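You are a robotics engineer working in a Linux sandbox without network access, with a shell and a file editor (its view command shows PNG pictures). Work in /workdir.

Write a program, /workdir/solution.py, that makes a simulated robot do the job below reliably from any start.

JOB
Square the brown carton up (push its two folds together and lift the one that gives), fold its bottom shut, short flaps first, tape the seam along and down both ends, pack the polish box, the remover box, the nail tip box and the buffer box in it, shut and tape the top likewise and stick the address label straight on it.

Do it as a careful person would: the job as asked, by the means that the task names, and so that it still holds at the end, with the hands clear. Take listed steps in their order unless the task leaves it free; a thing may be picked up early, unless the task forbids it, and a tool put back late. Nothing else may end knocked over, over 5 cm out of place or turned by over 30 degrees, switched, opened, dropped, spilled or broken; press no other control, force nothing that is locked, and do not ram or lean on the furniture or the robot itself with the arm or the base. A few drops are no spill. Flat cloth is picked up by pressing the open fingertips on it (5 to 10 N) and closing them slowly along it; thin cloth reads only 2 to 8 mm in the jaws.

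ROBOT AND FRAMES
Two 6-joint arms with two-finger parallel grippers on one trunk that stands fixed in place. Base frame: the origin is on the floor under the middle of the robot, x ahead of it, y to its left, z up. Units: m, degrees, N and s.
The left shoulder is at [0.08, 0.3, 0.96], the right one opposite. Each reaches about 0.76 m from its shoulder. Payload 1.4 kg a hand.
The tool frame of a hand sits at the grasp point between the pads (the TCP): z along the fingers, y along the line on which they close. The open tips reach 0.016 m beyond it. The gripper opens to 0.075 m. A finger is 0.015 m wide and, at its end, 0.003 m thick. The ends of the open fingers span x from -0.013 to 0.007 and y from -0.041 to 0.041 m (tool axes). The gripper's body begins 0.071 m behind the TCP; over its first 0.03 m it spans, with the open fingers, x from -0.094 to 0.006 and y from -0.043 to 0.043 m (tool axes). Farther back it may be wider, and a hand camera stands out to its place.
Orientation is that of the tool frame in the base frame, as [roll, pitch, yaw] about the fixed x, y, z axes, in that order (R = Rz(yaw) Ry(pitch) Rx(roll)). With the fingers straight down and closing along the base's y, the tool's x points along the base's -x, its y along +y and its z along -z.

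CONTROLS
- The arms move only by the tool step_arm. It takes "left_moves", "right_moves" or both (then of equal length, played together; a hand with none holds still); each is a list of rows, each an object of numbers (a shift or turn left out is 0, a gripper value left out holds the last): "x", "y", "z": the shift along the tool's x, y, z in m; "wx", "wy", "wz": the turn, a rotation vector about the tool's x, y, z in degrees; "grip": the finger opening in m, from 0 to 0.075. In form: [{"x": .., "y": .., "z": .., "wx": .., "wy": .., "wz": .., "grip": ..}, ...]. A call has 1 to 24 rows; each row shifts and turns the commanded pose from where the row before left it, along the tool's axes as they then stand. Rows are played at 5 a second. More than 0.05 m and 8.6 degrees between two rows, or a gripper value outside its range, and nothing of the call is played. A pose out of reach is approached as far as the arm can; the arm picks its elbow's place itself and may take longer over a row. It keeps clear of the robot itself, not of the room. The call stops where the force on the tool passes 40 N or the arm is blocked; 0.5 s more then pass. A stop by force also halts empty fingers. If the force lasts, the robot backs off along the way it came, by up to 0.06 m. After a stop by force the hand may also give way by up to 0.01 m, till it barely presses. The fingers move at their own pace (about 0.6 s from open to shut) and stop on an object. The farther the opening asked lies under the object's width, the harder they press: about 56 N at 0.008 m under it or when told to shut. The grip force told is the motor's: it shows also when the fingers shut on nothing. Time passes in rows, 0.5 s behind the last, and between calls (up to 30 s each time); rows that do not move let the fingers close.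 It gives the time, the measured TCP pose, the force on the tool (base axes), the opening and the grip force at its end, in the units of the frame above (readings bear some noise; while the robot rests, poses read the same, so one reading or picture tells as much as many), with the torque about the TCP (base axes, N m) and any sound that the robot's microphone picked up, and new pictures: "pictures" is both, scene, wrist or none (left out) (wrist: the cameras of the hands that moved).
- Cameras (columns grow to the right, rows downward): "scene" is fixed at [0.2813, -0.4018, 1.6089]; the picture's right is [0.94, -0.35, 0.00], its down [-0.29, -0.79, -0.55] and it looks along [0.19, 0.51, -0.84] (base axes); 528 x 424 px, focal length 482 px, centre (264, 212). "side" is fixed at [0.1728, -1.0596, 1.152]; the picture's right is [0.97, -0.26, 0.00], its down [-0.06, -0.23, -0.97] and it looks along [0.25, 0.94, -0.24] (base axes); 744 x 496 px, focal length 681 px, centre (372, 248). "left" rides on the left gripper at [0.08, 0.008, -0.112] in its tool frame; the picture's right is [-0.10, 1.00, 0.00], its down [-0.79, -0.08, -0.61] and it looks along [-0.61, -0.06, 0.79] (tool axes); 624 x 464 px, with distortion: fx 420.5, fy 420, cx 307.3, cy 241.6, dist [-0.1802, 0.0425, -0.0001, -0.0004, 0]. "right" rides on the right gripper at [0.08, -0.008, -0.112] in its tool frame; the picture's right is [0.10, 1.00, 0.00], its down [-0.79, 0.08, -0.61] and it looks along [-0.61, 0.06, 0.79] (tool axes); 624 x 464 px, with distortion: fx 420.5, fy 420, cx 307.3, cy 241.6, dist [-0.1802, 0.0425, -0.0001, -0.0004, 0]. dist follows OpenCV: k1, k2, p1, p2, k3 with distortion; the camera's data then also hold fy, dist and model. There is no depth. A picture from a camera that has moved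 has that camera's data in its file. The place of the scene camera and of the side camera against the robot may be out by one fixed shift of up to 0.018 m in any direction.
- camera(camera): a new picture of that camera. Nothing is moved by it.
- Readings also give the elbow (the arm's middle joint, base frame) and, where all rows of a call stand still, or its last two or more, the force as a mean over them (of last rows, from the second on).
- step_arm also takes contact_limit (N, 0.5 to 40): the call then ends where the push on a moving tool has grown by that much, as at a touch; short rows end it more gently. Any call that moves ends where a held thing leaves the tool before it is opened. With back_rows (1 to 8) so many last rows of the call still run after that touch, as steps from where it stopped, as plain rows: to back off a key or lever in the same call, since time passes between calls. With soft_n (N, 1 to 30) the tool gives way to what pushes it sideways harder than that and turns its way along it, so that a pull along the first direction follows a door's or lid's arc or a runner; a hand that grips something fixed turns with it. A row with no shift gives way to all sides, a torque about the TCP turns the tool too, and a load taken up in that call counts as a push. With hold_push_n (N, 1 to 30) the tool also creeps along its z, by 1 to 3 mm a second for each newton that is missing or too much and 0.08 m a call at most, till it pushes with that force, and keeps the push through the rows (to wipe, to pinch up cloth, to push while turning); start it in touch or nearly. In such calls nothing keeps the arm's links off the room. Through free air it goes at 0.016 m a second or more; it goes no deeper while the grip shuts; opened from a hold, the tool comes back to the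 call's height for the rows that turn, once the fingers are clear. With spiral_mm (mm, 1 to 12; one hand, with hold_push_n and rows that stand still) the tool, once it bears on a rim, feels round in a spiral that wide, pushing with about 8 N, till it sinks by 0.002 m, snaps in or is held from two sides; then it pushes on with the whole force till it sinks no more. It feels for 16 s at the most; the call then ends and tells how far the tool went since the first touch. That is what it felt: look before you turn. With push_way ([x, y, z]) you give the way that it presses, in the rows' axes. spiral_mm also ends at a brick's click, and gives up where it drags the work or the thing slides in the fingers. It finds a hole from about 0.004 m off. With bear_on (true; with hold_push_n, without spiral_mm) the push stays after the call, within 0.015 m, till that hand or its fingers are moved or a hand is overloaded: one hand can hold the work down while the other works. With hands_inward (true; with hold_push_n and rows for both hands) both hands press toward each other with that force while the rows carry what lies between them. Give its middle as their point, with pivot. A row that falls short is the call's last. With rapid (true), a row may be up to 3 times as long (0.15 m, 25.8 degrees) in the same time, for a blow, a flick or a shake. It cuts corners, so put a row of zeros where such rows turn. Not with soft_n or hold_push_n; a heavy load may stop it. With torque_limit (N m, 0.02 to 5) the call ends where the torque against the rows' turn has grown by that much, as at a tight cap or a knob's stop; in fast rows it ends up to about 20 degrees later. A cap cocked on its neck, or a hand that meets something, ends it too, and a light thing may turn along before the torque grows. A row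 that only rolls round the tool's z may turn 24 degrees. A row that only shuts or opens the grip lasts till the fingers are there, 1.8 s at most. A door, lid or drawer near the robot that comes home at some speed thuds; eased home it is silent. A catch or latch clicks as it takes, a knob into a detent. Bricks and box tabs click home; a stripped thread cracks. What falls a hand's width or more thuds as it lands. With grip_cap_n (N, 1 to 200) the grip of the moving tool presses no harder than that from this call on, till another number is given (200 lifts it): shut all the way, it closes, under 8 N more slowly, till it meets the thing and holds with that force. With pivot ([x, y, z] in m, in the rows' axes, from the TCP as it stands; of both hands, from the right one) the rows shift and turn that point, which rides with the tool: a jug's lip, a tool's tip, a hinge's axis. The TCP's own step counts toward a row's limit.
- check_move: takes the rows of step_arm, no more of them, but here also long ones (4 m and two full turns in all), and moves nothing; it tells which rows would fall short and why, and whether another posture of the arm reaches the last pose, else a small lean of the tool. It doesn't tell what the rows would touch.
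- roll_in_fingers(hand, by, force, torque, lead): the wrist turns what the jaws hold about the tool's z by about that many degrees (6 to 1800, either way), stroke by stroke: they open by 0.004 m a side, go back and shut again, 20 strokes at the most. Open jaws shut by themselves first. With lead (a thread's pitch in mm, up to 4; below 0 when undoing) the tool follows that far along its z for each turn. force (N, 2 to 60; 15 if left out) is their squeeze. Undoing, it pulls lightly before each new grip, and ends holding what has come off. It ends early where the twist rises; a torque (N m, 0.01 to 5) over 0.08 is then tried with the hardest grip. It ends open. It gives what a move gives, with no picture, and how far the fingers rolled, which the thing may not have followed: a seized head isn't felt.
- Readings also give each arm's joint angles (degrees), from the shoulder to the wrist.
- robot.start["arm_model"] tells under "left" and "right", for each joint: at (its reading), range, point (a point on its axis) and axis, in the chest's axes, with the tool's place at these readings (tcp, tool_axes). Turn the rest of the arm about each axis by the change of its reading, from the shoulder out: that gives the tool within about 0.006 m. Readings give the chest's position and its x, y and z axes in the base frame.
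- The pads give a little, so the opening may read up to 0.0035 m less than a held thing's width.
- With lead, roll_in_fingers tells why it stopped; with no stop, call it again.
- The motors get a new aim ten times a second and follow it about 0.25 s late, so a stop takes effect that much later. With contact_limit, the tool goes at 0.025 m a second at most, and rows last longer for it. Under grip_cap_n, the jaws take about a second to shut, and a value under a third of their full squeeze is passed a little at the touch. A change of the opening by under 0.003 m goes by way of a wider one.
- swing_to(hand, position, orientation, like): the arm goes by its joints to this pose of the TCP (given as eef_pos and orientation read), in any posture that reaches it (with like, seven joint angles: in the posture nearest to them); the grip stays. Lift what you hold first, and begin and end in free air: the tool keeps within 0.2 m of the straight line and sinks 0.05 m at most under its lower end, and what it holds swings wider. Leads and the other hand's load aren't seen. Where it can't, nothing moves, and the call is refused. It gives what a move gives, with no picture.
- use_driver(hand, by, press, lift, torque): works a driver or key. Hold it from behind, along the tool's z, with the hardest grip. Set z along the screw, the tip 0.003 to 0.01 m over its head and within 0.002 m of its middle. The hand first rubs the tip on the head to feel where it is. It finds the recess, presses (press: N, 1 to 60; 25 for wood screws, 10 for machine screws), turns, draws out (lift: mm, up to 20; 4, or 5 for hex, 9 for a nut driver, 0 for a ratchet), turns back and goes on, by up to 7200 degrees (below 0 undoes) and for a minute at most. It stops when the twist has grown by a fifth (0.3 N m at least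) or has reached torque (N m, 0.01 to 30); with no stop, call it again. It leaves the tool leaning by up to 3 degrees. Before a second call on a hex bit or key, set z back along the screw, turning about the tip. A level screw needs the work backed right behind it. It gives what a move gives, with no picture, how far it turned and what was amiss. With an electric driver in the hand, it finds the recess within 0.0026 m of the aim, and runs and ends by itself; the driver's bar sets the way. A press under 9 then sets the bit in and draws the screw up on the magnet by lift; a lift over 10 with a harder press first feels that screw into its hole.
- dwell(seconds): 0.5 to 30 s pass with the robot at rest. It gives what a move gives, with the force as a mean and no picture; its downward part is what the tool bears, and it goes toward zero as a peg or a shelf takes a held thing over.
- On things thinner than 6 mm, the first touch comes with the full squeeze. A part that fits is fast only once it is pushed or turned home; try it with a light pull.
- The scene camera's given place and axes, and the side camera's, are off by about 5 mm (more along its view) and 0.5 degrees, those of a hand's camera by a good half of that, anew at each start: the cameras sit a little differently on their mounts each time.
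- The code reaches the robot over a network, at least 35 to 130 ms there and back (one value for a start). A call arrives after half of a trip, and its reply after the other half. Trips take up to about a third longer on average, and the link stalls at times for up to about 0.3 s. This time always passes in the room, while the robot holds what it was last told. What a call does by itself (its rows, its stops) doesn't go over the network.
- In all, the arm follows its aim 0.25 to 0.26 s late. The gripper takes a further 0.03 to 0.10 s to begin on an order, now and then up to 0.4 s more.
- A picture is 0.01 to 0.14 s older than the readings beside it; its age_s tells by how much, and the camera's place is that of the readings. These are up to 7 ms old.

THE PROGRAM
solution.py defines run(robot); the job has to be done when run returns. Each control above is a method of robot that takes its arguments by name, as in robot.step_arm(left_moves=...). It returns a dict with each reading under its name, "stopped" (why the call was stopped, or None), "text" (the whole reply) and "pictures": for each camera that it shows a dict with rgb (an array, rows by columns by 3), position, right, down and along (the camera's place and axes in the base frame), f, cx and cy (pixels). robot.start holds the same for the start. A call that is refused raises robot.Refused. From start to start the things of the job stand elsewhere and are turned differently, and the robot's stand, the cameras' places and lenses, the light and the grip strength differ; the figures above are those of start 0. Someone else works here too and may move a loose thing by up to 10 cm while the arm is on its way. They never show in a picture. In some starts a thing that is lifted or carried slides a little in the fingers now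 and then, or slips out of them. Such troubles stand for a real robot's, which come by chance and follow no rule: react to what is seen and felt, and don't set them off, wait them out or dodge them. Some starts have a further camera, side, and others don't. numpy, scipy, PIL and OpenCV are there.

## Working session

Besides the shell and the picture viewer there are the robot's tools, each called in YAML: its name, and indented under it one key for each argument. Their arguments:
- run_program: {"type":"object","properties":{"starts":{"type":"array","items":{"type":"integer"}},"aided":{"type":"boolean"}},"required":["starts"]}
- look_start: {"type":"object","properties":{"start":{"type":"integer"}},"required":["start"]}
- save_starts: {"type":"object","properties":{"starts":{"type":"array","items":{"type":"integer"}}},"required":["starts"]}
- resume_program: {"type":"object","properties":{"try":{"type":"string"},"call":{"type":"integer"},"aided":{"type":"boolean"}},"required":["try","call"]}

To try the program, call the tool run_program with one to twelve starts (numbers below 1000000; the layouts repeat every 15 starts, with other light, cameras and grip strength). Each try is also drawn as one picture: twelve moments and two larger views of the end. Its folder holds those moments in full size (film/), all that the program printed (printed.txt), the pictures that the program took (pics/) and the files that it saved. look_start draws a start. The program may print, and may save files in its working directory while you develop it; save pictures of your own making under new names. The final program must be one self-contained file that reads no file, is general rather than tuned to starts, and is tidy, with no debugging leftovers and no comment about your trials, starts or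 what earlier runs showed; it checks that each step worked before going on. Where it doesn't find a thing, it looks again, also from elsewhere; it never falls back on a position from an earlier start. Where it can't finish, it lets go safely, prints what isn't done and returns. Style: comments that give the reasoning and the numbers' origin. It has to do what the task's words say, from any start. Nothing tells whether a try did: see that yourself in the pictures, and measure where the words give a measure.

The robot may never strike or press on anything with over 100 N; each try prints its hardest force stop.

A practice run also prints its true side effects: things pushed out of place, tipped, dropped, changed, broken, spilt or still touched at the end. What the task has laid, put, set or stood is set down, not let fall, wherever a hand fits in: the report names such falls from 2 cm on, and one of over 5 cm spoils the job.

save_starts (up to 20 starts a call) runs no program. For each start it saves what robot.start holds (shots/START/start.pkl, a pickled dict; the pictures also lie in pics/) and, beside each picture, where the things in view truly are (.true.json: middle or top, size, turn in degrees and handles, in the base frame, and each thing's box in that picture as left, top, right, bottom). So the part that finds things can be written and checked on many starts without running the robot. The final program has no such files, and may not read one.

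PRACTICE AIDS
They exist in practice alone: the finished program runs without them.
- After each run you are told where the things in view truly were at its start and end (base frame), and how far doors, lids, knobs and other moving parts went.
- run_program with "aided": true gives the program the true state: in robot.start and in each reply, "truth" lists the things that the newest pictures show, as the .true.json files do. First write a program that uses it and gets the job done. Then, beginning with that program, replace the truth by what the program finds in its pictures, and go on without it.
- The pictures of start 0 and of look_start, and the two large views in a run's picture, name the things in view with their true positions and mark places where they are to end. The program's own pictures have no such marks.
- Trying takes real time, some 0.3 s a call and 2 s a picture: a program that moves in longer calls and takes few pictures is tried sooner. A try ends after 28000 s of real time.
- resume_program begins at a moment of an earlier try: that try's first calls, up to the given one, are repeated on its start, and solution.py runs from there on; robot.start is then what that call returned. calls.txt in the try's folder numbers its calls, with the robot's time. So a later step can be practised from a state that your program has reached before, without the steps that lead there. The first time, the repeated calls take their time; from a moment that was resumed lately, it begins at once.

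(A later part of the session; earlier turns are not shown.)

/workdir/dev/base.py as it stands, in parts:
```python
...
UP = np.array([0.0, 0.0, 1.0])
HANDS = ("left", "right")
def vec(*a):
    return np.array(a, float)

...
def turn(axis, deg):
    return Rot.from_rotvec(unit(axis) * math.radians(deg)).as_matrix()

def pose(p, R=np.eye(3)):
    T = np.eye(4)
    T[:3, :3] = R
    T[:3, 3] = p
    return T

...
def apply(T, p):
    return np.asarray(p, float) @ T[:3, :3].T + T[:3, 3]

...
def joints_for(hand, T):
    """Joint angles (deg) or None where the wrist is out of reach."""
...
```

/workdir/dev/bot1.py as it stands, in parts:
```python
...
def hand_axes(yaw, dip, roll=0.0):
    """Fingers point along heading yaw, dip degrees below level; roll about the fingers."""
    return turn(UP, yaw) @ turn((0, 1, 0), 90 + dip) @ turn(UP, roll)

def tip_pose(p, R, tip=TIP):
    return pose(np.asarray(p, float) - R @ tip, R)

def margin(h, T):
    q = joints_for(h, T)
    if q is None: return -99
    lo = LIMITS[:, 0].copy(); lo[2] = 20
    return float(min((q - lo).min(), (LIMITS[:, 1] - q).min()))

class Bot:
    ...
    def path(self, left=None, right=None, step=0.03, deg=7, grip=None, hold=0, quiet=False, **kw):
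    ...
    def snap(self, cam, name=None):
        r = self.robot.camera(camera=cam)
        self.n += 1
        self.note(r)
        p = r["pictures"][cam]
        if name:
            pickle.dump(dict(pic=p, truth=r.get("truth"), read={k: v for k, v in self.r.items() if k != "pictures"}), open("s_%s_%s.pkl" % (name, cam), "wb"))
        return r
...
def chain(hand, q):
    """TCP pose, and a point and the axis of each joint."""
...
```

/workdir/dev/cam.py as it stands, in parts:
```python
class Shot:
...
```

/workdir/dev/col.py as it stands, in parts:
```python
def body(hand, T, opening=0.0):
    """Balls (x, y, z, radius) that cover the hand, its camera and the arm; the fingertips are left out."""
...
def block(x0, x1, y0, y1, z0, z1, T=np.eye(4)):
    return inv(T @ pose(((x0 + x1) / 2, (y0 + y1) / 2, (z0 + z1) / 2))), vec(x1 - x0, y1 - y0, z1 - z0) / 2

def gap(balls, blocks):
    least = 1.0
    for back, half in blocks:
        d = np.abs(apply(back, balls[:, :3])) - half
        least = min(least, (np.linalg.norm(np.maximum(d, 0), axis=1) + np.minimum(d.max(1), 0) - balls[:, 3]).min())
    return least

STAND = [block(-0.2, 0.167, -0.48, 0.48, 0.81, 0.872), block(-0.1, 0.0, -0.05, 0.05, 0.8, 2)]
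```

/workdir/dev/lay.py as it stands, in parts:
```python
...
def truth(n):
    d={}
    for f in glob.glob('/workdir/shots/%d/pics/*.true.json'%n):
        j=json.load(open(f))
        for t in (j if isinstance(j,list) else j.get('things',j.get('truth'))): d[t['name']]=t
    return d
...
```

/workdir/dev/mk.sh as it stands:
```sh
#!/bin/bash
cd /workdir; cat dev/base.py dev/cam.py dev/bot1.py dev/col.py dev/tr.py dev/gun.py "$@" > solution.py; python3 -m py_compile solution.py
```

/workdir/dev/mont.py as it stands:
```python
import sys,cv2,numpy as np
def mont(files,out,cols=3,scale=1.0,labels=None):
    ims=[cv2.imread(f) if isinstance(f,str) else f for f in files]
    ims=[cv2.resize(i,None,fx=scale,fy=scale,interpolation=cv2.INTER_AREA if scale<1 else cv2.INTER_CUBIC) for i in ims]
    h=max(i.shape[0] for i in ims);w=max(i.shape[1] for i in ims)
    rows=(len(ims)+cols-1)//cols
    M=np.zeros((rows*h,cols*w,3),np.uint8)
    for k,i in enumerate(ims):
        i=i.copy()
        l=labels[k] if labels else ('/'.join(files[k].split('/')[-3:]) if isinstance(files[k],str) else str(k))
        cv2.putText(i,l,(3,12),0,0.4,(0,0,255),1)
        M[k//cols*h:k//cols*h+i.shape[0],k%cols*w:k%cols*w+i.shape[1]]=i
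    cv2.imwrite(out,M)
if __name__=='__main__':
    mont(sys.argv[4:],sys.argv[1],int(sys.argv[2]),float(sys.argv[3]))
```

```bash
cd /workdir; for f in dev/e12.py dev/e13.py dev/e14.py dev/e15.py; do echo "=== $f"; cat $f; done; echo == 039;  sed -n '/^def run/,$p' runs/039_start0/solution.py; cat dev/lay.py dev/off.py dev/new.sh dev/last.sh dev/all.py
```

```text
=== dev/e12.py

def run(robot):
    b = Bot(robot)
    P = vec(0.385, -0.372, 0.772)
    def show(t):
        g = b.truth["red tape gun"]; print(t, b.r.get("right_mean force"), b.r["right_wrist_torque"], b.r["right_grasp_force"], b.r["right_gripper_width"], b.T("right")[:3, 3], {k: v for k, v in g.items() if k in ("centre", "tilt", "yaw", "handles", "t")}, b.r["time"])
    b.path(right=[pose(P + UP * 0.2, hand_axes(0, 60)), pose(P + UP * 0.06, hand_axes(0, 65))], grip=0.06, quiet=True)
    b.snap("right", "over")
    b.path(right=pose(P, hand_axes(0, 65)), step=0.012, quiet=True)
    b.grip("right", 0.0, grip_cap_n=10, hold=5); show("grip")
    N = vec(0.39 + 0.24, -0.372, 0.748)
    def arc(a): return pushing("right", pose((N + turn(Y, a) @ (P - N)) * vec(0, 1, 1) + X * (0.385 + a * 0.001), hand_axes(0, 65 - 25 * min(1, a / 45))), UP * (2.5 + a / 60), vec(0, 0, 0))
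    prev = 0
    for a in (20, 45, 70, 90):
        b.path(right=[arc(t) for t in np.linspace(prev, a, 5)[1:]], step=0.015, hold=2, quiet=True); show(a); prev = a
        if a in (45, 90): b.snap("side")
    b.grip("right", 0.0, grip_cap_n=200, hold=5); show("tight")
    b.path(right=moved(b.cmd["right"], 0, 0, 0.03), hold=3, step=0.01); show("lift")
    b.snap("right", "hang"); b.snap("side"); print(b.truth["red tape gun"])
=== dev/e13.py

def run(robot):
    b = Bot(robot)
    C = pose((0.4066, -0.064, 0.912), turn(UP, -7.3))
    C0 = pose((0.40, -0.06, 0.912), turn(UP, -6))
    g = Roll(b, C)
    b.cmd["left"] = pushing("left", C0 @ tip_pose((0.015, 0.05, 0.008), hand_axes(-25, 35)), vec(0, 0, -16))
    def L(x, z, f=0): return pushing("left", C @ tip_pose((x, 0.05, z), hand_axes(-40, 25)), vec(0, 0, -f))
    b.path(left=[L(0, 0.008), L(0, 0.04), L(-0.05, 0.03)], hold=3, quiet=True); b.state("lifted")
    b.path(left=[L(-0.05, 0.008), L(-0.05, 0.008, 16)], step=0.01, hold=3, quiet=True); b.state("pressed")
    g.to(-0.15, 0.06, 25, step=0.02); g.to(0, 0.05, 20, step=0.02); g.to(0.16, 0.04, 5, step=0.02); g.to(0.15, -0.06, 5, step=0.015)
    print("apart", apart(body("left", b.T("left")), np.vstack([body("right", b.T("right")), gun_balls(b.T("right") @ inv(H))])))
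    b.snap("side"); b.snap("scene")
    for z, f in ((-0.055, 2), (-0.035, 2), (-0.02, 4), (-0.005, 4)): g.to(0.12, z, 5, -f, 0)
    b.state("wall")
    g.to(0.14, 0, 5); g.to(0.13, 0.04, 20, step=0.015)
    for y, x in ((0.095, 0.025), (0.07, 0.018), (0.045, 0.012), (0.01, -0.015), (-0.015, -0.022)):
        for i in range(2): g.to(y, 0.028, 25, x=x, step=0.01, show=False)
        g.to(y, 0.0135, 25, 0, 8, x=x, show=False); g.to(y - 0.01, 0.0135, 25, 0, 8, x=x)
        g.to(y - 0.01, 0.028, 25, x=x, step=0.01, show=False)
    g.to(-0.18, 0.04, 45, step=0.02)
    b.path(left=[L(-0.05, 0.05), C @ tip_pose((-0.04, 0.13, 0.03), hand_axes(-70, 70))], quiet=True)
    b.snap("scene"); b.snap("left"); b.state()
=== dev/e14.py

def run(robot):
    b = Bot(robot)
    b.cmd["right"] = b.T("right")
    b.r = robot.swing_to(hand="right", position=[0.475, -0.372, 1.05], orientation=list(Rot.from_matrix(hand_axes(0, 25)).as_euler("xyz", degrees=True))); b.cmd["right"] = pose((0.475, -0.372, 1.05), hand_axes(0, 25))
    P = vec(0.385, -0.372, 0.772); N = vec(0.39 + 0.24, -0.372, 0.748)
    def show(t):
        g = b.truth["red tape gun"]; print(t, b.r.get("right_mean force"), b.T("right")[:3, 3], {k: v for k, v in g.items() if k in ("centre", "tilt", "yaw", "handles", "foot_top_z")})
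    def arc(a, d): return pushing("right", pose((N + turn(Y, a) @ (P - N)) * vec(0, 1, 1) + X * (0.385 + a * 0.001), hand_axes(0, d)), UP * 3, vec(0, 0, 0))
    b.path(right=arc(55, 25), step=0.012, hold=2, quiet=True); show("touch")
    b.grip("right", 0.0, grip_cap_n=12, hold=5, quiet=True); show("loose")
    b.path(right=[arc(a, 65 - a * 40 / 55) for a in (45, 30, 15, 0)], step=0.012, hold=2, quiet=True); show("laid")
    b.grip("right", 0.06, grip_cap_n=200, quiet=True)
    b.path(right=pose(P + UP * 0.12, hand_axes(0, 65)), quiet=True); show("free")
    b.path(left=[tip_pose((0.4, 0.2, 0.95), hand_axes(-30, 70)), tip_pose((0.53, 0.34, 0.9), hand_axes(0, 70))]); b.snap("left", "lab1")
    b.path(left=[tip_pose((0.55, 0.27, 0.88), hand_axes(60, 45))]); b.snap("left", "lab2")
    print(b.truth["address label"], b.truth.get("label feeder"))
=== dev/e15.py

def run(robot):
    b = Bot(robot)
    F = pose((0.59, 0.341, 0.821), turn(UP, -5))
    C = pose((0.4066, -0.064, 0.9135), turn(UP, -7.3))
    def show(t):
        g = b.truth["address label"]; print(t, b.r.get("left_mean force"), b.r["left_gripper_width"], {k: v for k, v in g.items() if k in ("centre", "tilt", "yaw", "foot_top_z", "t")}, b.r["time"], b.r.get("sound"))
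    def P(F, x, z=0, dip=8): return F @ tip_pose((x, 0, z), hand_axes(0, dip, -90))
    def go(t, W, **k): b.path(left=W, quiet=True, hold=2, **k); show(t)
    go("ready", [P(F, -0.07, 0.08), P(F, -0.07)], grip=0.03)
    b.snap("left")
    go("in", P(F, -0.029), step=0.01)
    go("shut", P(F, -0.029), grip=0.0)
    b.snap("left")
    go("pull", P(F, -0.06, 0.005), step=0.005)
    go("pull", P(F, -0.11, 0.015), step=0.008)
    go("up", P(F, -0.11, 0.15))
    b.snap("left"); b.snap("scene")
    G = C @ pose((-0.043, 0, 0), turn(UP, -90))
    b.path(right=[C @ tip_pose((0, -0.2, 0.08), hand_axes(40, 60)), C @ tip_pose((-0.02, -0.06, 0.08), hand_axes(50, 62))], quiet=True, grip=0.0)
    go("over", P(G, -0.029, 0.04, 16))
    b.snap("right")
    go("down", P(G, -0.029, 0.006, 16), step=0.005)
    b.snap("right")
== 039
def run(robot):
    b = Bot(robot)
    C = pose((0.4066, -0.064, 0.912), turn(UP, -7.3))
    g = Roll(b, C)
    b.cmd["right"] = gun_cmd(C, -0.095, 0.0135, 35, -3, 8)
    g.to(-0.15, 0.05, 35, step=0.02); g.to(-0.06, 0.04, 35, step=0.02); g.to(-0.06, 0.02, 35)
    b.snap("scene")
    for y in (-0.06, -0.07, -0.08, -0.09, -0.1): g.to(y, 0.0135, 35 + (-0.06 - y) * 250, 0, 8)
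    b.snap("left")
    for a in (20, 45, 70, 90):
        t = math.radians(a); g.to(-0.108 - 0.012 * math.sin(t), 0.012 * math.cos(t), 52, 3 * math.sin(t), 6 * math.cos(t))
    for z in (-0.015, -0.03, -0.045, -0.06): g.to(-0.12, z, 55, 4, 0)
    b.snap("side")
    g.to(-0.15, -0.06, 55); g.to(-0.25, 0.03, 35, step=0.02)
    b.snap("side"); b.snap("scene"); b.snap("left"); b.state()
exec(open('/workdir/dev/off.py').read())
def truth(n):
    d={}
    for f in glob.glob('/workdir/shots/%d/pics/*.true.json'%n):
        j=json.load(open(f))
        for t in (j if isinstance(j,list) else j.get('things',j.get('truth'))): d[t['name']]=t
    return d
if __name__=='__main__':
    ims=[]
    for n in range(15):
        d=truth(n)
        if n<5: d={**truth(n+15),**d}
        im=np.full((330,450,3),255,np.uint8)
        def P(x,y): return (int(225-y*300),int(315-x*300))
        for k,t in d.items():
            if 'carton ' in k: continue
            c=t['centre'];s=t['size'];R=turn(UP,t.get('yaw',0))
            a,b=s[0]/2,s[1]/2
            pts=[(-a,-b),(a,-b),(a,b),(-a,b)]
            if k=='brown carton': pts=[(-.105,-.123),(.255,-.123),(.255,.123),(-.105,.123)]
            q=[P(*(vec(*c)+R@vec(u,v,0))[:2]) for u,v in pts]
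            cv2.polylines(im,[np.array(q)],True,(0,0,255) if 'gun' in k else (0,120,200) if 'carton' in k else (0,0,0),1)
        for y in(-.3,.3): cv2.circle(im,P(.06,y),12,(0,0,0),1)
        for x in (.2,.4,.6): cv2.line(im,P(x,.7),P(x,-.7),(220,220,220),1)
        cv2.line(im,P(0,0),P(1,0),(220,220,220),1)
        cv2.putText(im,str(n),(5,40),0,0.8,(0,0,0),2)
        ims.append(im)
        print(n,*[(k[:9],d[k]['centre'][:2],d[k].get('yaw')) for k in('brown carton','leaflet','red tape gun') if k in d])
    ims.append(ims[0]*0)
    cv2.imwrite('/workdir/v/a.png',np.vstack([np.hstack(ims[i:i+4]) for i in range(0,16,4)]))
import pickle,sys,json,glob
exec(open('/workdir/dev/base.py').read()+open('/workdir/dev/cam.py').read())
np.set_printoptions(precision=4,suppress=True,linewidth=200)
def rect(S,o,u,v,ur,vr,res=0.0004,grid=0.02):
    us=np.arange(ur[0],ur[1],res); vs=np.arange(vr[0],vr[1],res)
    U,V=np.meshgrid(us,vs)
    P=np.asarray(o)+U[...,None]*np.asarray(u,float)+V[...,None]*np.asarray(v,float)
    px=S.project(P).astype(np.float32)
    im=cv2.remap(np.ascontiguousarray(S.rgb[...,::-1]),px[...,0],px[...,1],cv2.INTER_CUBIC)
    im=(255*(im/255.)**0.6).astype(np.uint8)
    ov=im.copy()
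    for g in np.arange(math.ceil(ur[0]/grid)*grid,ur[1],grid):
        x=int((g-ur[0])/res); cv2.line(ov,(x,0),(x,im.shape[0]),(255,255,0),1); cv2.putText(im,'%d'%round(g*1000),(x+2,12),0,0.4,(0,0,255),1); cv2.putText(ov,'%d'%round(g*1000),(x+2,12),0,0.4,(0,0,255),1)
    for g in np.arange(math.ceil(vr[0]/grid)*grid,vr[1],grid):
        y=int((g-vr[0])/res); cv2.line(ov,(0,y),(im.shape[1],y),(255,255,0),1); cv2.putText(im,'%d'%round(g*1000),(2,y-2),0,0.4,(0,0,255),1);cv2.putText(ov,'%d'%round(g*1000),(2,y-2),0,0.4,(0,0,255),1)
    return cv2.addWeighted(im,0.65,ov,0.35,0)
#!/bin/bash
# montage of the last N pictures of the newest try: new.sh N [cols] [scale]
d=$(ls -d /workdir/runs/* | tail -1)
python3 /workdir/dev/mont.py /workdir/v/a.png ${2:-3} ${3:-0.75} $(ls $d/pics/*.png | tail -$1)
#!/bin/bash
# montage of the pictures of the newest try: last.sh [pattern] [cols] [scale]
d=$(ls -d /workdir/runs/* | tail -1)
python3 /workdir/dev/mont.py /workdir/v/a.png ${2:-2} ${3:-0.9} $(ls $d/pics/*${1:-}.png | grep -v '/000_')
for _f in "base cam bot1 col tr gun".split(): exec(open("/workdir/dev/%s.py" % _f).read())
```

View /workdir/start0/pics/000_scene.png

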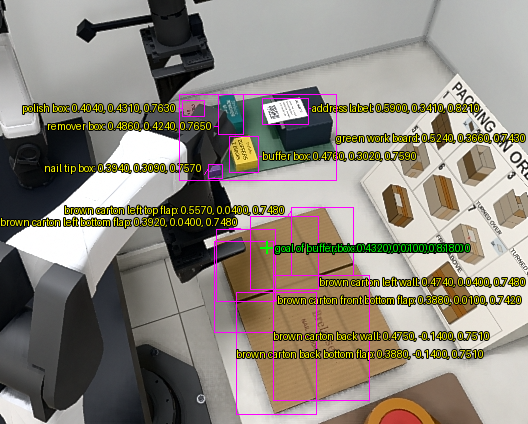

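View /workdir/start0/pics/000_side.png

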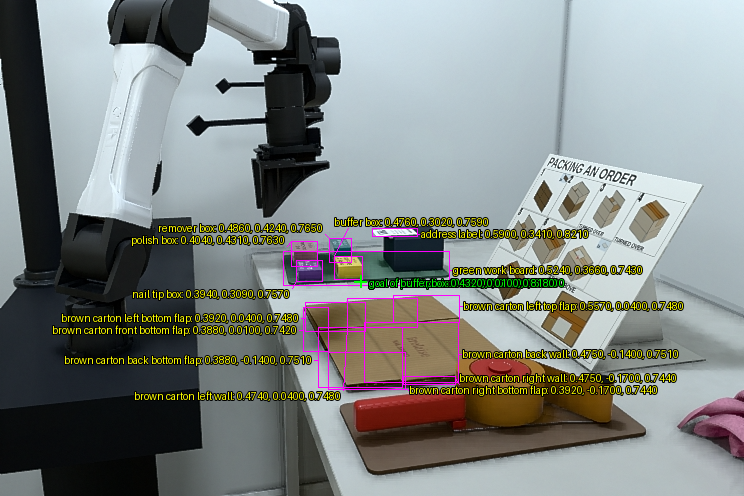

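```bash
cd /workdir
python3 - <<'E'
import json
j=json.load(open('shots/0/pics/000_left.true.json'))
print(json.dumps(j)[:2500])
j=json.load(open('shots/0/pics/000_right.true.json'))
print(json.dumps(j)[:2500])
E
python3 dev/mont.py v/a.png 5 0.62 $(for i in $(seq 0 14); do echo shots/$i/pics/000_scene.png; done)
```

```text
{"time_s": 0.0, "things": [{"name": "brown carton", "centre": [0.474, 0.01, 0.742], "size": [0.21, 0.096, 0.004], "yaw": -90.0, "tilt": 0, "foot_top_z": [0.74, 0.743], "box": [21, 154, 170, 217]}, {"name": "polish box", "centre": [0.404, 0.431, 0.763], "size": [0.098, 0.05, 0.034], "yaw": -95.0, "tilt": 0, "foot_top_z": [0.746, 0.78], "box": [404, 72, 531, 147]}, {"name": "brown carton inside", "top": [0.432, 0.01, 0.818], "size": [0.198, 0.138], "yaw": -90.0}, {"name": "remover box", "centre": [0.486, 0.424, 0.765], "size": [0.096, 0.038, 0.038], "yaw": -95.0, "tilt": 0, "foot_top_z": [0.746, 0.784], "box": [400, 160, 507, 215]}, {"name": "nail tip box", "centre": [0.394, 0.309, 0.757], "size": [0.078, 0.048, 0.022], "yaw": -95.0, "tilt": 0, "foot_top_z": [0.746, 0.768], "box": [284, 77, 375, 139]}, {"name": "buffer box", "centre": [0.476, 0.302, 0.759], "size": [0.076, 0.05, 0.027], "yaw": -95.0, "tilt": 0, "foot_top_z": [0.746, 0.773], "box": [290, 158, 370, 215]}, {"name": "address label", "centre": [0.59, 0.341, 0.821], "size": [0.06, 0.09, 0.0], "yaw": -95.0, "tilt": 0, "foot_top_z": [0.82, 0.822], "box": [348, 273, 410, 332]}, {"name": "brown carton front bottom flap", "centre": [0.388, 0.01, 0.742], "handles": [[0.358, 0.044, 0.742]], "moves": "turns", "axis": [0.0, 1.0, 0.0], "pivot": [0.426, 0.01, 0.742], "now": 0.0, "shut_open": [90.0, 0.0], "box": [-36, 85, 146, 179]}, {"name": "brown carton left bottom flap", "centre": [0.392, 0.04, 0.748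], "handles": [[0.362, 0.016, 0.749]], "moves": "turns", "axis": [0.0, -1.0, 0.03], "pivot": [0.43, 0.04, 0.748], "now": 0.0, "shut_open": [90.0, 0.0], "box": [-9, 91, 146, 184]}, {"name": "brown carton back bottom flap", "centre": [0.388, -0.14, 0.751], "handles": [[0.358, -0.174, 0.751]], "moves": "turns", "axis": [0.0, -1.0, 0.0], "pivot": [0.426, -0.14, 0.751], "now": 0.0, "shut_open": [90.0, 0.0], "box": [-36, 114, 25, 189]}, {"name": "brown carton right bottom flap", "centre": [0.392, -0.17, 0.744], "handles": [[0.362, -0.146, 0.744]], "moves": "turns", "axis": [0.0, 1.0, -0.03], "pivot": [0.43, -0.17, 0.744], "now": -0.0, "shut_open": [90.0, 0.0]}, {"name": "brown carton left wall", "centre": [0.474, 0.04, 0.748], "moves": "turns", "axis": [-1.0, 0.0, 0.0], "pivot": [0.475, -0.035, 0.749], "now": 2.0, "shut_open": [90.0, 0.0], "box": [25, 160, 169, 243]}, {"name": "brown carton back wall", "centre": [0.475, -0.14, 0.751], "moves": "turns", "axis": [-1.0, 0.0, 0.0], "pivot": [0.475, -0.245, 0.749], "now"
{"time_s": 0.0, "things": [{"name": "brown carton", "centre": [0.474, 0.01, 0.742], "size": [0.21, 0.096, 0.004], "yaw": -90.0, "tilt": 0, "foot_top_z": [0.74, 0.743]}, {"name": "polish box", "centre": [0.404, 0.431, 0.763], "size": [0.098, 0.05, 0.034], "yaw": -95.0, "tilt": 0, "foot_top_z": [0.746, 0.78], "box": [639, 234, 651, 261]}, {"name": "brown carton inside", "top": [0.432, 0.01, 0.818], "size": [0.198, 0.138], "yaw": -90.0}, {"name": "remover box", "centre": [0.486, 0.424, 0.765], "size": [0.096, 0.038, 0.038], "yaw": -95.0, "tilt": 0, "foot_top_z": [0.746, 0.784], "box": [601, 271, 650, 323]}, {"name": "nail tip box", "centre": [0.394, 0.309, 0.757], "size": [0.078, 0.048, 0.022], "yaw": -95.0, "tilt": 0, "foot_top_z": [0.746, 0.768], "box": [565, 193, 651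, 255]}, {"name": "buffer box", "centre": [0.476, 0.302, 0.759], "size": [0.076, 0.05, 0.027], "yaw": -95.0, "tilt": 0, "foot_top_z": [0.746, 0.773], "box": [526, 254, 611, 311]}, {"name": "address label", "centre": [0.59, 0.341, 0.821], "size": [0.06, 0.09, 0.0], "yaw": -95.0, "tilt": 0, "foot_top_z": [0.82, 0.822], "box": [553, 358, 607, 403]}, {"name": "brown carton front bottom flap", "centre": [0.388, 0.01, 0.742], "handles": [[0.358, 0.044, 0.742]], "moves": "turns", "axis": [0.0, 1.0, 0.0], "pivot": [0.426, 0.01, 0.742], "now": 0.0, "shut_open": [90.0, 0.0], "box": [215, 127, 448, 207]}, {"name": "brown carton left bottom flap", "centre": [0.392, 0.04, 0.748], "handles": [[0.362, 0.016, 0.749]], "moves": "turns", "axis": [0.0, -1.0, 0.03], "pivot": [0.43, 0.04, 0.748], "now": 0.0, "shut_open": [90.0, 0.0], "box": [278, 143, 449, 226]}, {"name": "brown carton back bottom flap", "centre": [0.388, -0.14, 0.751], "handles": [[0.358, -0.174, 0.751]], "moves": "turns", "axis": [0.0, -1.0, 0.0], "pivot": [0.426, -0.14, 0.751], "now": 0.0, "shut_open": [90.0, 0.0], "box": [43, 111, 279, 214]}, {"name": "brown carton right bottom flap", "centre": [0.392, -0.17, 0.744], "handles": [[0.362, -0.146, 0.744]], "moves": "turns", "axis": [0.0, 1.0, -0.03], "pivot": [0.43, -0.17, 0.744], "now": -0.0, "shut_open": [90.0, 0.0]}, {"name": "brown carton left wall", "centre": [0.474, 0.04, 0.748], "moves": "turns", "axis": [-1.0, 0.0, 0.0], "pivot": [0.475, -0.035, 0.749], "now": 2.0, "shut_open": [90.0, 0.0], "box": [270, 214, 407, 289]}, {"name": "brown carton back wall", "centre": [0.475, -0.14, 0.751], "moves": "turns", "axis": [-1.0, 0.0, 0.0], "pivot": [0.475, -0.245, 0.749], "now": 178.0, "shut_open": 
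```

View /workdir/v/a.png

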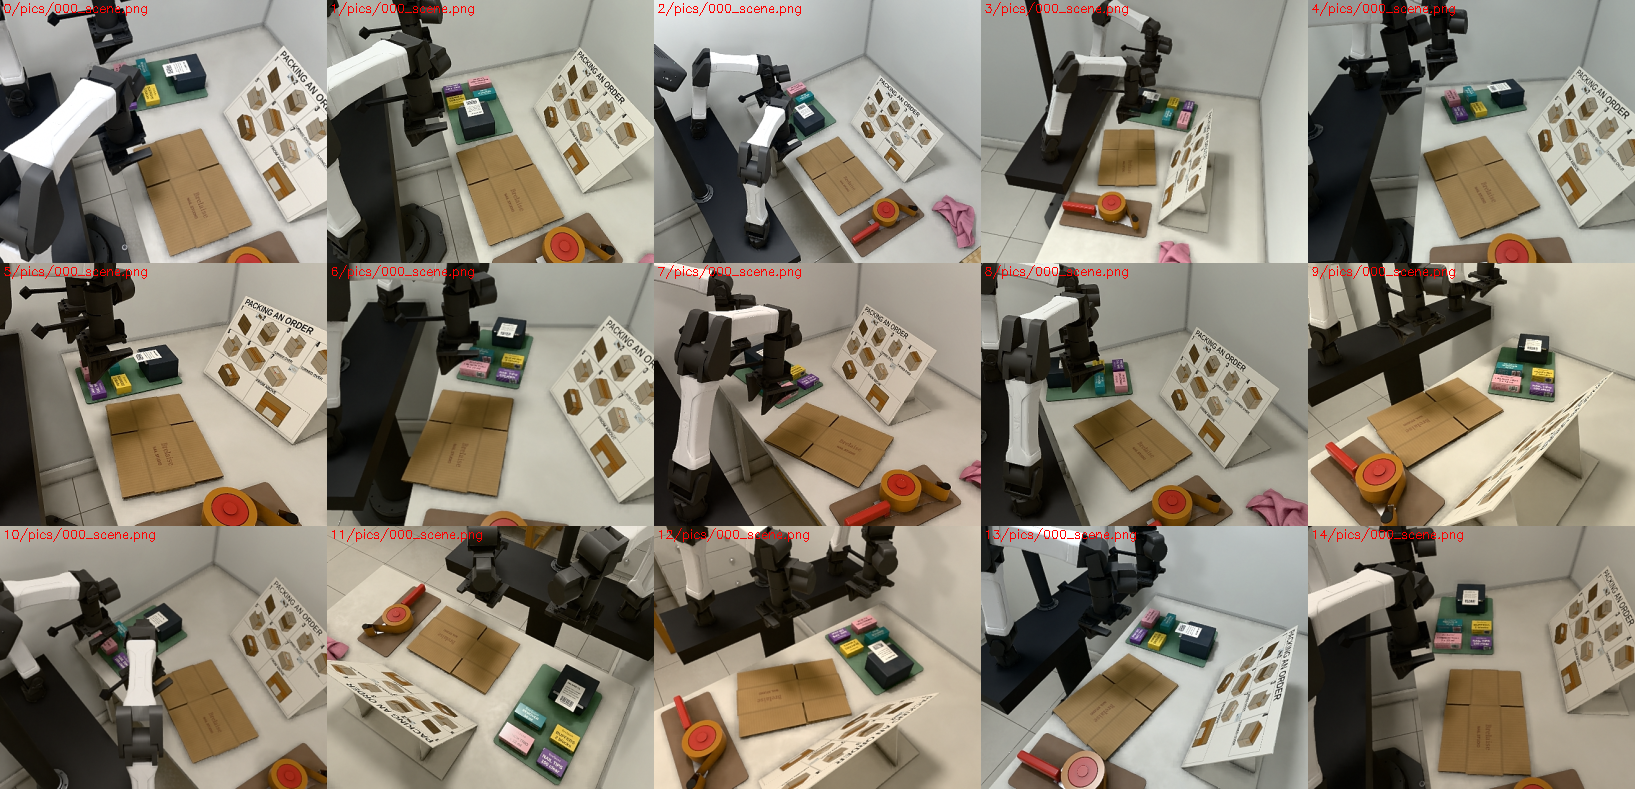

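```bash
cd /workdir; cat > dev/e16.py <<'E'

def run(robot):
    b = Bot(robot)
    t = b.truth["brown carton"]
    F = pose(t["centre"], turn(UP, t["yaw"] + 90)); mid = apply(F, (0, -0.075, 0))
    rng = np.random.default_rng(1)
    PARK = vec(-15, -5, 80, 75, 90, 0)
    def to(h, q):
        q0 = joints_for(h, b.cmd[h]); n = int(np.abs(q - q0).max() / 6) + 1
        b.path(**{h: [chain(h, q0 + (q - q0) * i / n)[0] for i in range(1, n + 1)]}, step=0.045, deg=8.4, hold=2, quiet=True)
    leaf = [block(mid[0] + 0.17, 1.2, -0.6, 0.4, 0.7, 1.03), block(0, 1, -1, 1, 0.6, 0.85)] + STAND
    for h in HANDS: to(h, PARK)
    b.snap("scene", "s0")
    for h in HANDS:
        k = 0; Q = []
        while len(Q) < 14:
            R = hand_axes(rng.uniform(-100, 100), rng.uniform(55, 115), rng.uniform(-25, 25))
            look = R @ vec(-0.61, 0, 0.79)
            T = tip_pose(mid - look * rng.uniform(0.3, 0.42) + rng.normal(0, 0.02, 3), R, vec(0.08, 0, -0.112))
            if margin(h, T) > 5 and gap(body(h, T, 0.075), leaf) > 0.04: Q.append(joints_for(h, T))
        Q.sort(key=lambda q: q[5])
        for k, q in enumerate(Q):
            to(h, q); b.snap(h, "c%02d" % k)
        to(h, PARK)
E
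dev/mk.sh dev/e16.py
```

```text
(no output)
```

run_program:
  starts: [0,4,11]
  aided: true

```text
start 0: the program ran to its end; ended at 75 s after 61 calls; force stops 0; side effects: none; picture: runs/043_start0/film.png
truly, at the start (base frame, m): brown carton middle [0.474, 0.01, 0.742], turned -90.0 degrees; polish box middle [0.404, 0.431, 0.763], turned -95.0 degrees; brown carton inside top [0.432, 0.01, 0.818], turned -90.0 degrees; remover box middle [0.486, 0.424, 0.765], turned -95.0 degrees; nail tip box middle [0.394, 0.309, 0.757], turned -95.0 degrees; buffer box middle [0.476, 0.302, 0.759], turned -95.0 degrees; address label middle [0.59, 0.341, 0.821], turned -95.0 degrees; brown carton front bottom flap middle [0.388, 0.01, 0.742], turned to 0.0 degrees (shut 90.0, open 0.0); brown carton left bottom flap middle [0.392, 0.04, 0.748], turned to 0.0 degrees (shut 90.0, open 0.0); brown carton back bottom flap middle [0.388, -0.14, 0.751], turned to 0.0 degrees (shut 90.0, open 0.0); brown carton right bottom flap middle [0.392, -0.17, 0.744], turned to -0.0 degrees (shut 90.0, open 0.0); brown carton left wall middle [0.474, 0.04, 0.748], turned to 2.0 degrees (shut 90.0, open 0.0); brown carton back wall middle [0.475, -0.14, 0.751], turned to 178.0 degrees (shut 90.0, open 0.0); brown carton right wall middle [0.475, -0.17, 0.744], turned to 2.0 degrees (shut 90.0, open 0.0); green work board middle [0.524, 0.366, 0.743], turned -95.0 degrees; brown carton left top flap middle [0.557, 0.04, 0.748], turned to 0.0 degrees (shut 90.0, open 0.0)
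truly, at the end (base frame, m): polish box middle [0.404, 0.431, 0.763], turned -95.0 degrees; brown carton inside top [0.432, 0.01, 0.818], turned -90.0 degrees; remover box middle [0.486, 0.424, 0.765], turned -95.0 degrees; nail tip box middle [0.394, 0.309, 0.757], turned -95.0 degrees; buffer box middle [0.476, 0.302, 0.759], turned -95.0 degrees; address label middle [0.59, 0.341, 0.821], turned -95.0 degrees; red tape gun middle [0.484, -0.354, 0.775], turned 0.0 degrees; brown work board middle [0.5, -0.36, 0.743], turned -90.0 degrees; green work board middle [0.524, 0.366, 0.743], turned -95.0 degrees; brown carton right bottom flap middle [0.392, -0.17, 0.744], turned to -0.0 degrees (shut 90.0, open 0.0); brown carton back bottom flap middle [0.388, -0.14, 0.751], turned to 0.0 degrees (shut 90.0, open 0.0); label feeder middle [0.628, 0.338, 0.783], turned -95.0 degrees; brown carton right wall middle [0.475, -0.17, 0.744], turned to 2.0 degrees (shut 90.0, open 0.0)
truly, parts that move: brown carton front bottom flap turns from 90 (shut) to 0 (open) degrees: 0 at the start, 0 to 0 on the way, 0 at the end; brown carton left bottom flap turns from 90 (shut) to 0 (open) degrees: 0 at the start, 0 to 0 on the way, 0 at the end; brown carton back bottom flap turns from 90 (shut) to 0 (open) degrees: 0 at the start, 0 to 0 on the way, 0 at the end; brown carton right bottom flap turns from 90 (shut) to 0 (open) degrees: -0 at the start, -0 to -0 on the way, -0 at the end; brown carton left wall turns from 90 (shut) to 0 (open) degrees: 2 at the start, 2 to 2 on the way, 2 at the end; brown carton back wall turns from 90 (shut) to 0 (open) degrees: 178 at the start, 178 to 178 on the way, 178 at the end; brown carton right wall turns from 90 (shut) to 0 (open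) degrees: 2 at the start, 2 to 2 on the way, 2 at the end; brown carton left top flap turns from 90 (shut) to 0 (open) degrees: 0 at the start, 0 to 0 on the way, 0 at the end

start 4: the program ran to its end; ended at 79 s after 62 calls; force stops 0; side effects: none; picture: runs/043_start4/film.png
truly, at the start (base frame, m): brown carton middle [0.455, -0.071, 0.742], turned -72.0 degrees; polish box middle [0.424, 0.329, 0.763], turned -77.0 degrees; brown carton inside top [0.415, -0.084, 0.818], turned -72.0 degrees; remover box middle [0.505, 0.347, 0.765], turned -77.0 degrees; nail tip box middle [0.451, 0.209, 0.757], turned -77.0 degrees; buffer box middle [0.532, 0.227, 0.759], turned -77.0 degrees; address label middle [0.629, 0.297, 0.821], turned -77.0 degrees; brown carton left bottom flap middle [0.367, -0.068, 0.748], turned to 0.0 degrees (shut 90.0, open 0.0); brown carton front bottom flap middle [0.372, -0.098, 0.742], turned to 0.0 degrees (shut 90.0, open 0.0); brown carton left wall middle [0.445, -0.043, 0.748], turned to 2.0 degrees (shut 90.0, open 0.0); green work board middle [0.558, 0.302, 0.743], turned -77.0 degrees; brown carton back bottom flap middle [0.418, -0.241, 0.751], turned to 0.0 degrees (shut 90.0, open 0.0); brown carton left top flap middle [0.524, -0.018, 0.748], turned to 0.0 degrees (shut 90.0, open 0.0); brown carton right bottom flap middle [0.431, -0.268, 0.744], turned to -0.0 degrees (shut 90.0, open 0.0); brown carton front top flap middle [0.537, -0.045, 0.742], turned to 0.0 degrees (shut 90.0, open 0.0); brown carton back wall middle [0.501, -0.214, 0.751], turned to 178.0 degrees (shut 90.0, open 0.0)
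truly, at the end (base frame, m): polish box middle [0.424, 0.329, 0.763], turned -77.0 degrees; brown carton inside top [0.415, -0.084, 0.818], turned -72.0 degrees; remover box middle [0.505, 0.347, 0.765], turned -77.0 degrees; nail tip box middle [0.451, 0.209, 0.757], turned -77.0 degrees; buffer box middle [0.532, 0.227, 0.759], turned -77.0 degrees; address label middle [0.629, 0.297, 0.821], turned -77.0 degrees; red tape gun middle [0.492, -0.44, 0.775], turned -1.0 degrees; brown carton right bottom flap middle [0.431, -0.268, 0.744], turned to -0.0 degrees (shut 90.0, open 0.0); brown carton back bottom flap middle [0.418, -0.241, 0.751], turned to 0.0 degrees (shut 90.0, open 0.0); brown work board middle [0.508, -0.446, 0.743], turned -91.0 degrees; brown carton right wall middle [0.51, -0.243, 0.744], turned to 2.0 degrees (shut 90.0, open 0.0); green work board middle [0.558, 0.302, 0.743], turned -77.0 degrees; brown carton back wall middle [0.501, -0.214, 0.751], turned to 178.0 degrees (shut 90.0, open 0.0)
truly, parts that move: brown carton left bottom flap turns from 90 (shut) to 0 (open) degrees: 0 at the start, 0 to 0 on the way, 0 at the end; brown carton front bottom flap turns from 90 (shut) to 0 (open) degrees: 0 at the start, 0 to 0 on the way, 0 at the end; brown carton left wall turns from 90 (shut) to 0 (open) degrees: 2 at the start, 2 to 2 on the way, 2 at the end; brown carton back bottom flap turns from 90 (shut) to 0 (open) degrees: 0 at the start, 0 to 0 on the way, 0 at the end; brown carton left top flap turns from 90 (shut) to 0 (open) degrees: 0 at the start, 0 to 0 on the way, 0 at the end; brown carton right bottom flap turns from 90 (shut) to 0 (open) degrees: -0 at the start, -0 to -0 on the way, -0 at the end; brown carton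 front top flap turns from 90 (shut) to 0 (open) degrees: 0 at the start, 0 to 0 on the way, 0 at the end; brown carton back wall turns from 90 (shut) to 0 (open) degrees: 178 at the start, 178 to 178 on the way, 178 at the end

start 11: the program ran to its end; ended at 75 s after 61 calls; force stops 0; side effects: none; picture: runs/043_start11/film.png
truly, at the start (base frame, m): brown carton middle [0.425, -0.09, 0.742], turned -90.0 degrees; polish box middle [0.625, 0.177, 0.763], turned 89.0 degrees; brown carton inside top [0.382, -0.09, 0.818], turned -90.0 degrees; remover box middle [0.542, 0.179, 0.765], turned 89.0 degrees; nail tip box middle [0.629, 0.3, 0.757], turned 89.0 degrees; buffer box middle [0.546, 0.302, 0.759], turned 89.0 degrees; address label middle [0.434, 0.257, 0.821], turned 89.0 degrees; brown carton left bottom flap middle [0.342, -0.06, 0.748], turned to 0.0 degrees (shut 90.0, open 0.0); brown carton front bottom flap middle [0.338, -0.09, 0.742], turned to 0.0 degrees (shut 90.0, open 0.0); brown carton left wall middle [0.425, -0.06, 0.748], turned to 2.0 degrees (shut 90.0, open 0.0); brown carton back bottom flap middle [0.338, -0.24, 0.751], turned to 0.0 degrees (shut 90.0, open 0.0); label feeder middle [0.396, 0.258, 0.783], turned 89.0 degrees; brown carton back wall middle [0.425, -0.24, 0.751], turned to 178.0 degrees (shut 90.0, open 0.0); brown carton right bottom flap middle [0.342, -0.27, 0.744], turned to -0.0 degrees (shut 90.0, open 0.0); brown carton right wall middle [0.425, -0.27, 0.744], turned to 2.0 degrees (shut 90.0, open 0.0); brown carton left top flap middle [0.507, -0.06, 0.748], turned to 0.0 degrees (shut 90.0, open 0.0)
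truly, at the end (base frame, m): polish box middle [0.625, 0.177, 0.763], turned 89.0 degrees; brown carton inside top [0.382, -0.09, 0.818], turned -90.0 degrees; remover box middle [0.542, 0.179, 0.765], turned 89.0 degrees; nail tip box middle [0.629, 0.3, 0.757], turned 89.0 degrees; buffer box middle [0.546, 0.302, 0.759], turned 89.0 degrees; address label middle [0.434, 0.257, 0.821], turned 89.0 degrees; label feeder middle [0.396, 0.258, 0.783], turned 89.0 degrees; red tape gun middle [0.434, -0.455, 0.775], turned 0.0 degrees; brown carton right bottom flap middle [0.342, -0.27, 0.744], turned to -0.0 degrees (shut 90.0, open 0.0); brown carton back bottom flap middle [0.338, -0.24, 0.751], turned to 0.0 degrees (shut 90.0, open 0.0); brown carton right wall middle [0.425, -0.27, 0.744], turned to 2.0 degrees (shut 90.0, open 0.0); brown work board middle [0.45, -0.46, 0.743], turned -90.0 degrees; brown carton back wall middle [0.425, -0.24, 0.751], turned to 178.0 degrees (shut 90.0, open 0.0); brown carton right top flap middle [0.507, -0.27, 0.744], turned to -0.0 degrees (shut 90.0, open 0.0); brown carton back top flap middle [0.511, -0.24, 0.751], turned to 0.0 degrees (shut 90.0, open 0.0); green work board middle [0.502, 0.235, 0.743], turned 89.0 degrees
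truly, parts that move: brown carton left bottom flap turns from 90 (shut) to 0 (open) degrees: 0 at the start, 0 to 0 on the way, 0 at the end; brown carton front bottom flap turns from 90 (shut) to 0 (open) degrees: 0 at the start, 0 to 0 on the way, 0 at the end; brown carton left wall turns from 90 (shut) to 0 (open) degrees: 2 at the start, 2 to 2 on the way, 2 at the end; brown carton back bottom flap turns from 90 (shut) to 0 (open) degrees: 0 at the start, 0 to 0 on the way, 0 at the end; brown carton back wall turns from 90 (shut) to 0 (open) degrees: 178 at the start, 178 to 178 on the way, 178 at the end; brown carton right bottom flap turns from 90 (shut) to 0 (open) degrees: -0 at the start, -0 to -0 on the way, -0 at the end; brown carton right wall turns from 90 (shut) to 0 (open) degrees: 2 at the start, 2 to 2 on the way, 2 at the end; brown carton left top flap turns from 90 (shut) to 0 (open) degrees: 0 at the start, 0 to 0 on the way, 0 at the end
```

```bash
cd /workdir; ls runs | tail -3; python3 dev/mont.py v/a.png 7 0.36 $(ls runs/043*/pics/*.png | tail -28)
```

```text
043_start0
043_start11
043_start4
```

View /workdir/v/a.png

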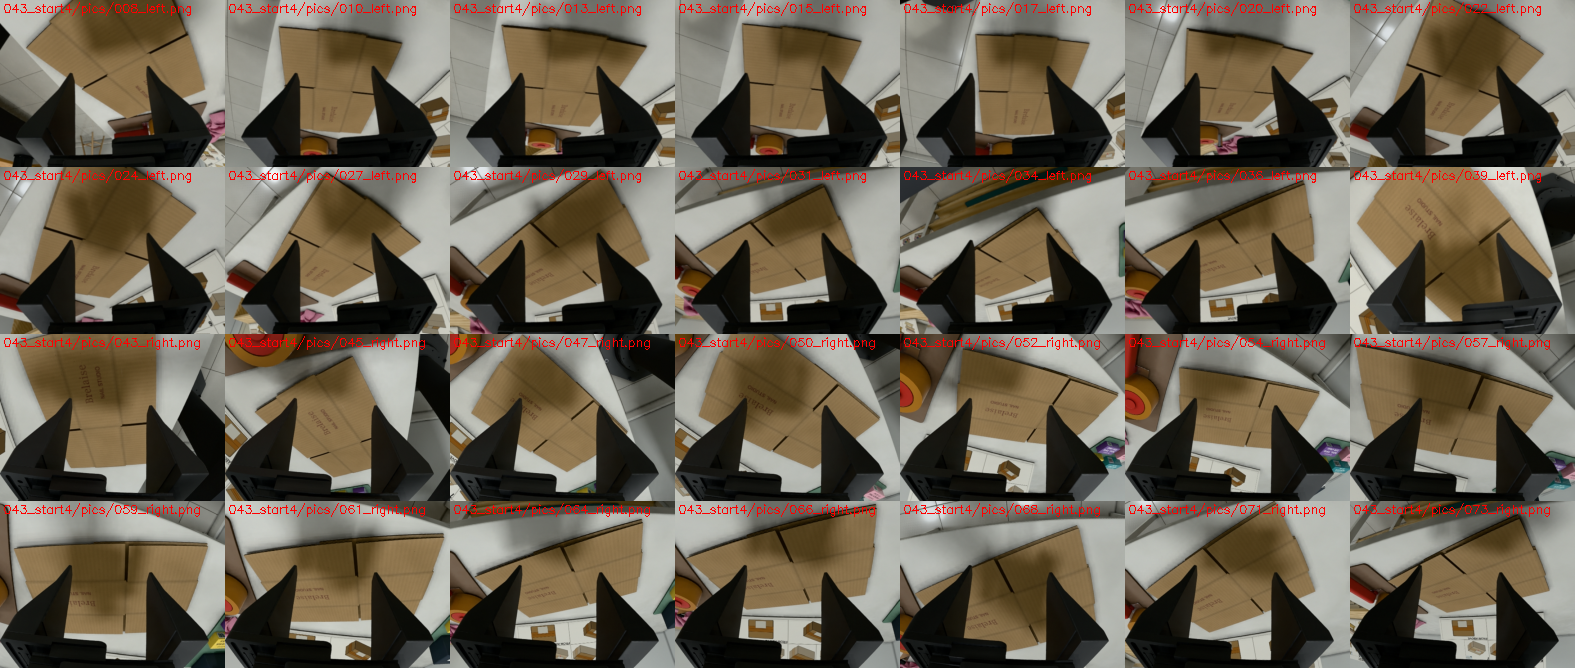

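```bash
cd /workdir; cat > dev/colours.py <<'E'
exec(open('/workdir/dev/lay.py').read().split("if __name__")[0])
def white(rgb):
    p=cv2.blur(rgb,(5,5)).reshape(-1,3).astype(float)[::5]
    p=p[(p.min(1)>70)&(p.max(1)<250)&(p.min(1)>0.6*p.max(1))]
    p=p[p.sum(1)>np.median(p.sum(1))]
    return np.median(p/p[:,1:2],0), np.median(p[:,1])
def hs(c):
    h=cv2.cvtColor(np.float32(c).reshape(-1,1,3)/255,cv2.COLOR_RGB2HSV).reshape(-1,3)
    return h
for n in range(20):
    st=pickle.load(open('shots/%d/start.pkl'%n,'rb')); d=truth(n)
    for cam in ('scene','right'):
        S=Shot(st['pictures'][cam]); w,g=white(S.rgb)
        im=cv2.blur(S.rgb,(3,3))/w
        H=hs(im).reshape(im.shape)
        m=(H[...,1]>0.3)&(H[...,0]>25)&(H[...,0]<48)&(H[...,2]>0.2)&(H[...,1]<0.75)
        print(n,cam,w.round(2),g,m.sum(),np.percentile(H[m],[10,50,90],axis=0).T.round(2).tolist(),end=' | ' if cam=='scene' else '\n')
E
python3 dev/colours.py | cut -c1-260
```

```text
0 scene [1.01 1.   0.97] 204.0 26649 [[32.61, 33.56, 34.84], [0.41, 0.43, 0.55], [0.42, 0.62, 0.65]] | 0 right [1. 1. 1.] 180.0 56537 [[32.39, 33.26, 35.05], [0.4, 0.42, 0.55], [0.36, 0.58, 0.66]]
1 scene [1.   1.   0.93] 194.0 25119 [[28.62, 34.57, 35.94], [0.35, 0.45, 0.54], [0.42, 0.6, 0.64]] | 1 right [0.99 1.   0.92] 195.0 49923 [[33.83, 34.79, 39.33], [0.39, 0.42, 0.55], [0.35, 0.66, 0.7]]
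2 scene [0.98 1.   0.99] 195.0 12900 [[26.43, 33.21, 34.35], [0.35, 0.45, 0.52], [0.38, 0.6, 0.62]] | 2 right [1.02 1.   0.95] 199.0 45164 [[32.76, 33.44, 37.07], [0.38, 0.4, 0.51], [0.4, 0.74, 0.77]]
3 scene [1.   1.   0.94] 192.0 12670 [[26.74, 35.04, 37.38], [0.34, 0.49, 0.65], [0.39, 0.5, 0.61]] | 3 right [1.07 1.   0.9 ] 217.0 101331 [[33.95, 35.24, 37.2], [0.43, 0.48, 0.6], [0.44, 0.57, 0.69]]
4 scene [0.98 1.   0.95] 193.0 22959 [[31.3, 34.31, 35.87], [0.36, 0.44, 0.58], [0.4, 0.58, 0.62]] | 4 right [0.98 1.   0.96] 180.0 52373 [[33.03, 34.23, 36.98], [0.42, 0.45, 0.62], [0.31, 0.5, 0.53]]
5 scene [1.05 1.   0.91] 193.0 29254 [[29.09, 35.64, 37.9], [0.37, 0.49, 0.66], [0.35, 0.53, 0.59]] | 5 right [1.04 1.   0.91] 177.0 76288 [[34.45, 35.65, 38.74], [0.45, 0.49, 0.69], [0.33, 0.51, 0.57]]
6 scene [1.02 1.   0.92] 191.0 28255 [[32.41, 35.74, 38.41], [0.39, 0.49, 0.66], [0.34, 0.49, 0.59]] | 6 right [1.05 1.   0.91] 195.0 95357 [[34.27, 35.85, 38.54], [0.44, 0.5, 0.68], [0.34, 0.48, 0.57]]
7 scene [1.07 1.   0.91] 177.0 28458 [[28.76, 35.77, 40.97], [0.35, 0.5, 0.66], [0.25, 0.42, 0.55]] | 7 right [1.03 1.   0.93] 177.0 50008 [[31.27, 36.08, 38.41], [0.4, 0.51, 0.67], [0.34, 0.43, 0.53]]
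8 scene [1.02 1.   0.92] 166.0 20602 [[29.41, 35.97, 38.25], [0.38, 0.51, 0.68], [0.3, 0.44, 0.52]] | 8 right [1.03 1.   0.9 ] 216.0 68520 [[34.69, 36.3, 39.1], [0.46, 0.51, 0.69], [0.39, 0.55, 0.65]]
9 scene [1.04 1.   0.88] 202.0 26659 [[27.18, 34.36, 37.14], [0.32, 0.44, 0.61], [0.37, 0.54, 0.69]] | 9 right [1.02 1.   0.91] 208.0 86816 [[33.95, 35.35, 37.86], [0.42, 0.47, 0.63], [0.39, 0.54, 0.64]]
10 scene [1.05 1.   0.92] 168.0 21462 [[31.0, 35.96, 37.08], [0.39, 0.51, 0.56], [0.31, 0.48, 0.51]] | 10 right [1.05 1.   0.89] 182.0 49524 [[35.05, 35.94, 37.91], [0.43, 0.49, 0.52], [0.3, 0.54, 0.56]]
11 scene [1.05 1.   0.9 ] 187.0 19516 [[30.05, 35.46, 38.39], [0.37, 0.47, 0.63], [0.32, 0.49, 0.6]] | 11 right [1.04 1.   0.89] 229.0 101908 [[33.92, 35.55, 38.09], [0.43, 0.48, 0.62], [0.43, 0.59, 0.69]]
12 scene [1.07 1.   0.89] 188.0 26800 [[27.24, 34.91, 37.61], [0.33, 0.46, 0.64], [0.38, 0.51, 0.64]] | 12 right [1.03 1.   0.92] 191.0 85373 [[35.01, 36.51, 39.11], [0.47, 0.52, 0.69], [0.35, 0.49, 0.58]]
13 scene [0.98 1.   0.98] 192.0 21850 [[27.14, 34.21, 36.71], [0.37, 0.45, 0.61], [0.36, 0.53, 0.61]] | 13 right [0.97 1.   0.98] 185.0 98478 [[33.3, 34.88, 37.34], [0.42, 0.47, 0.63], [0.33, 0.46, 0.57]]
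14 scene [1.06 1.   0.89] 161.0 26124 [[33.9, 35.53, 36.58], [0.43, 0.49, 0.55], [0.35, 0.47, 0.49]] | 14 right [0.99 1.   0.93] 185.0 56630 [[34.02, 35.01, 36.44], [0.43, 0.46, 0.52], [0.4, 0.55, 0.58]]
15 scene [1.01 1.   0.94] 187.0 22920 [[26.78, 34.36, 35.8], [0.33, 0.45, 0.55], [0.38, 0.6, 0.65]] | 15 right [1.07 1.   0.9 ] 187.0 61969 [[33.55, 34.76, 37.22], [0.42, 0.45, 0.61], [0.35, 0.55, 0.6]]
16 scene [1.01 1.   0.93] 150.0 25250 [[28.71, 34.92, 36.24], [0.36, 0.47, 0.55], [0.32, 0.46, 0.48]] | 16 right [1.1 1.  0.9] 174.0 50761 [[33.36, 34.74, 39.05], [0.35, 0.44, 0.55], [0.29, 0.58, 0.62]]
17 scene [1.01 1.   0.95] 169.0 14307 [[26.61, 34.26, 35.67], [0.37, 0.49, 0.61], [0.31, 0.46, 0.51]] | 17 right [0.95 1.   0.97] 191.0 55528 [[33.33, 34.54, 36.77], [0.42, 0.44, 0.57], [0.37, 0.55, 0.58]]
18 scene [1.01 1.   0.95] 172.0 13940 [[28.01, 35.54, 40.48], [0.37, 0.52, 0.68], [0.23, 0.4, 0.52]] | 18 right [1.05 1.   0.91] 181.0 99075 [[34.96, 36.47, 38.51], [0.46, 0.53, 0.67], [0.36, 0.47, 0.56]]
19 scene [1.04 1.   1.01] 183.0 29024 [[30.79, 34.13, 35.16], [0.4, 0.45, 0.57], [0.33, 0.54, 0.56]] | 19 right [1.01 1.   0.98] 193.0 51903 [[32.86, 33.83, 36.44], [0.42, 0.44, 0.61], [0.34, 0.55, 0.58]]
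```

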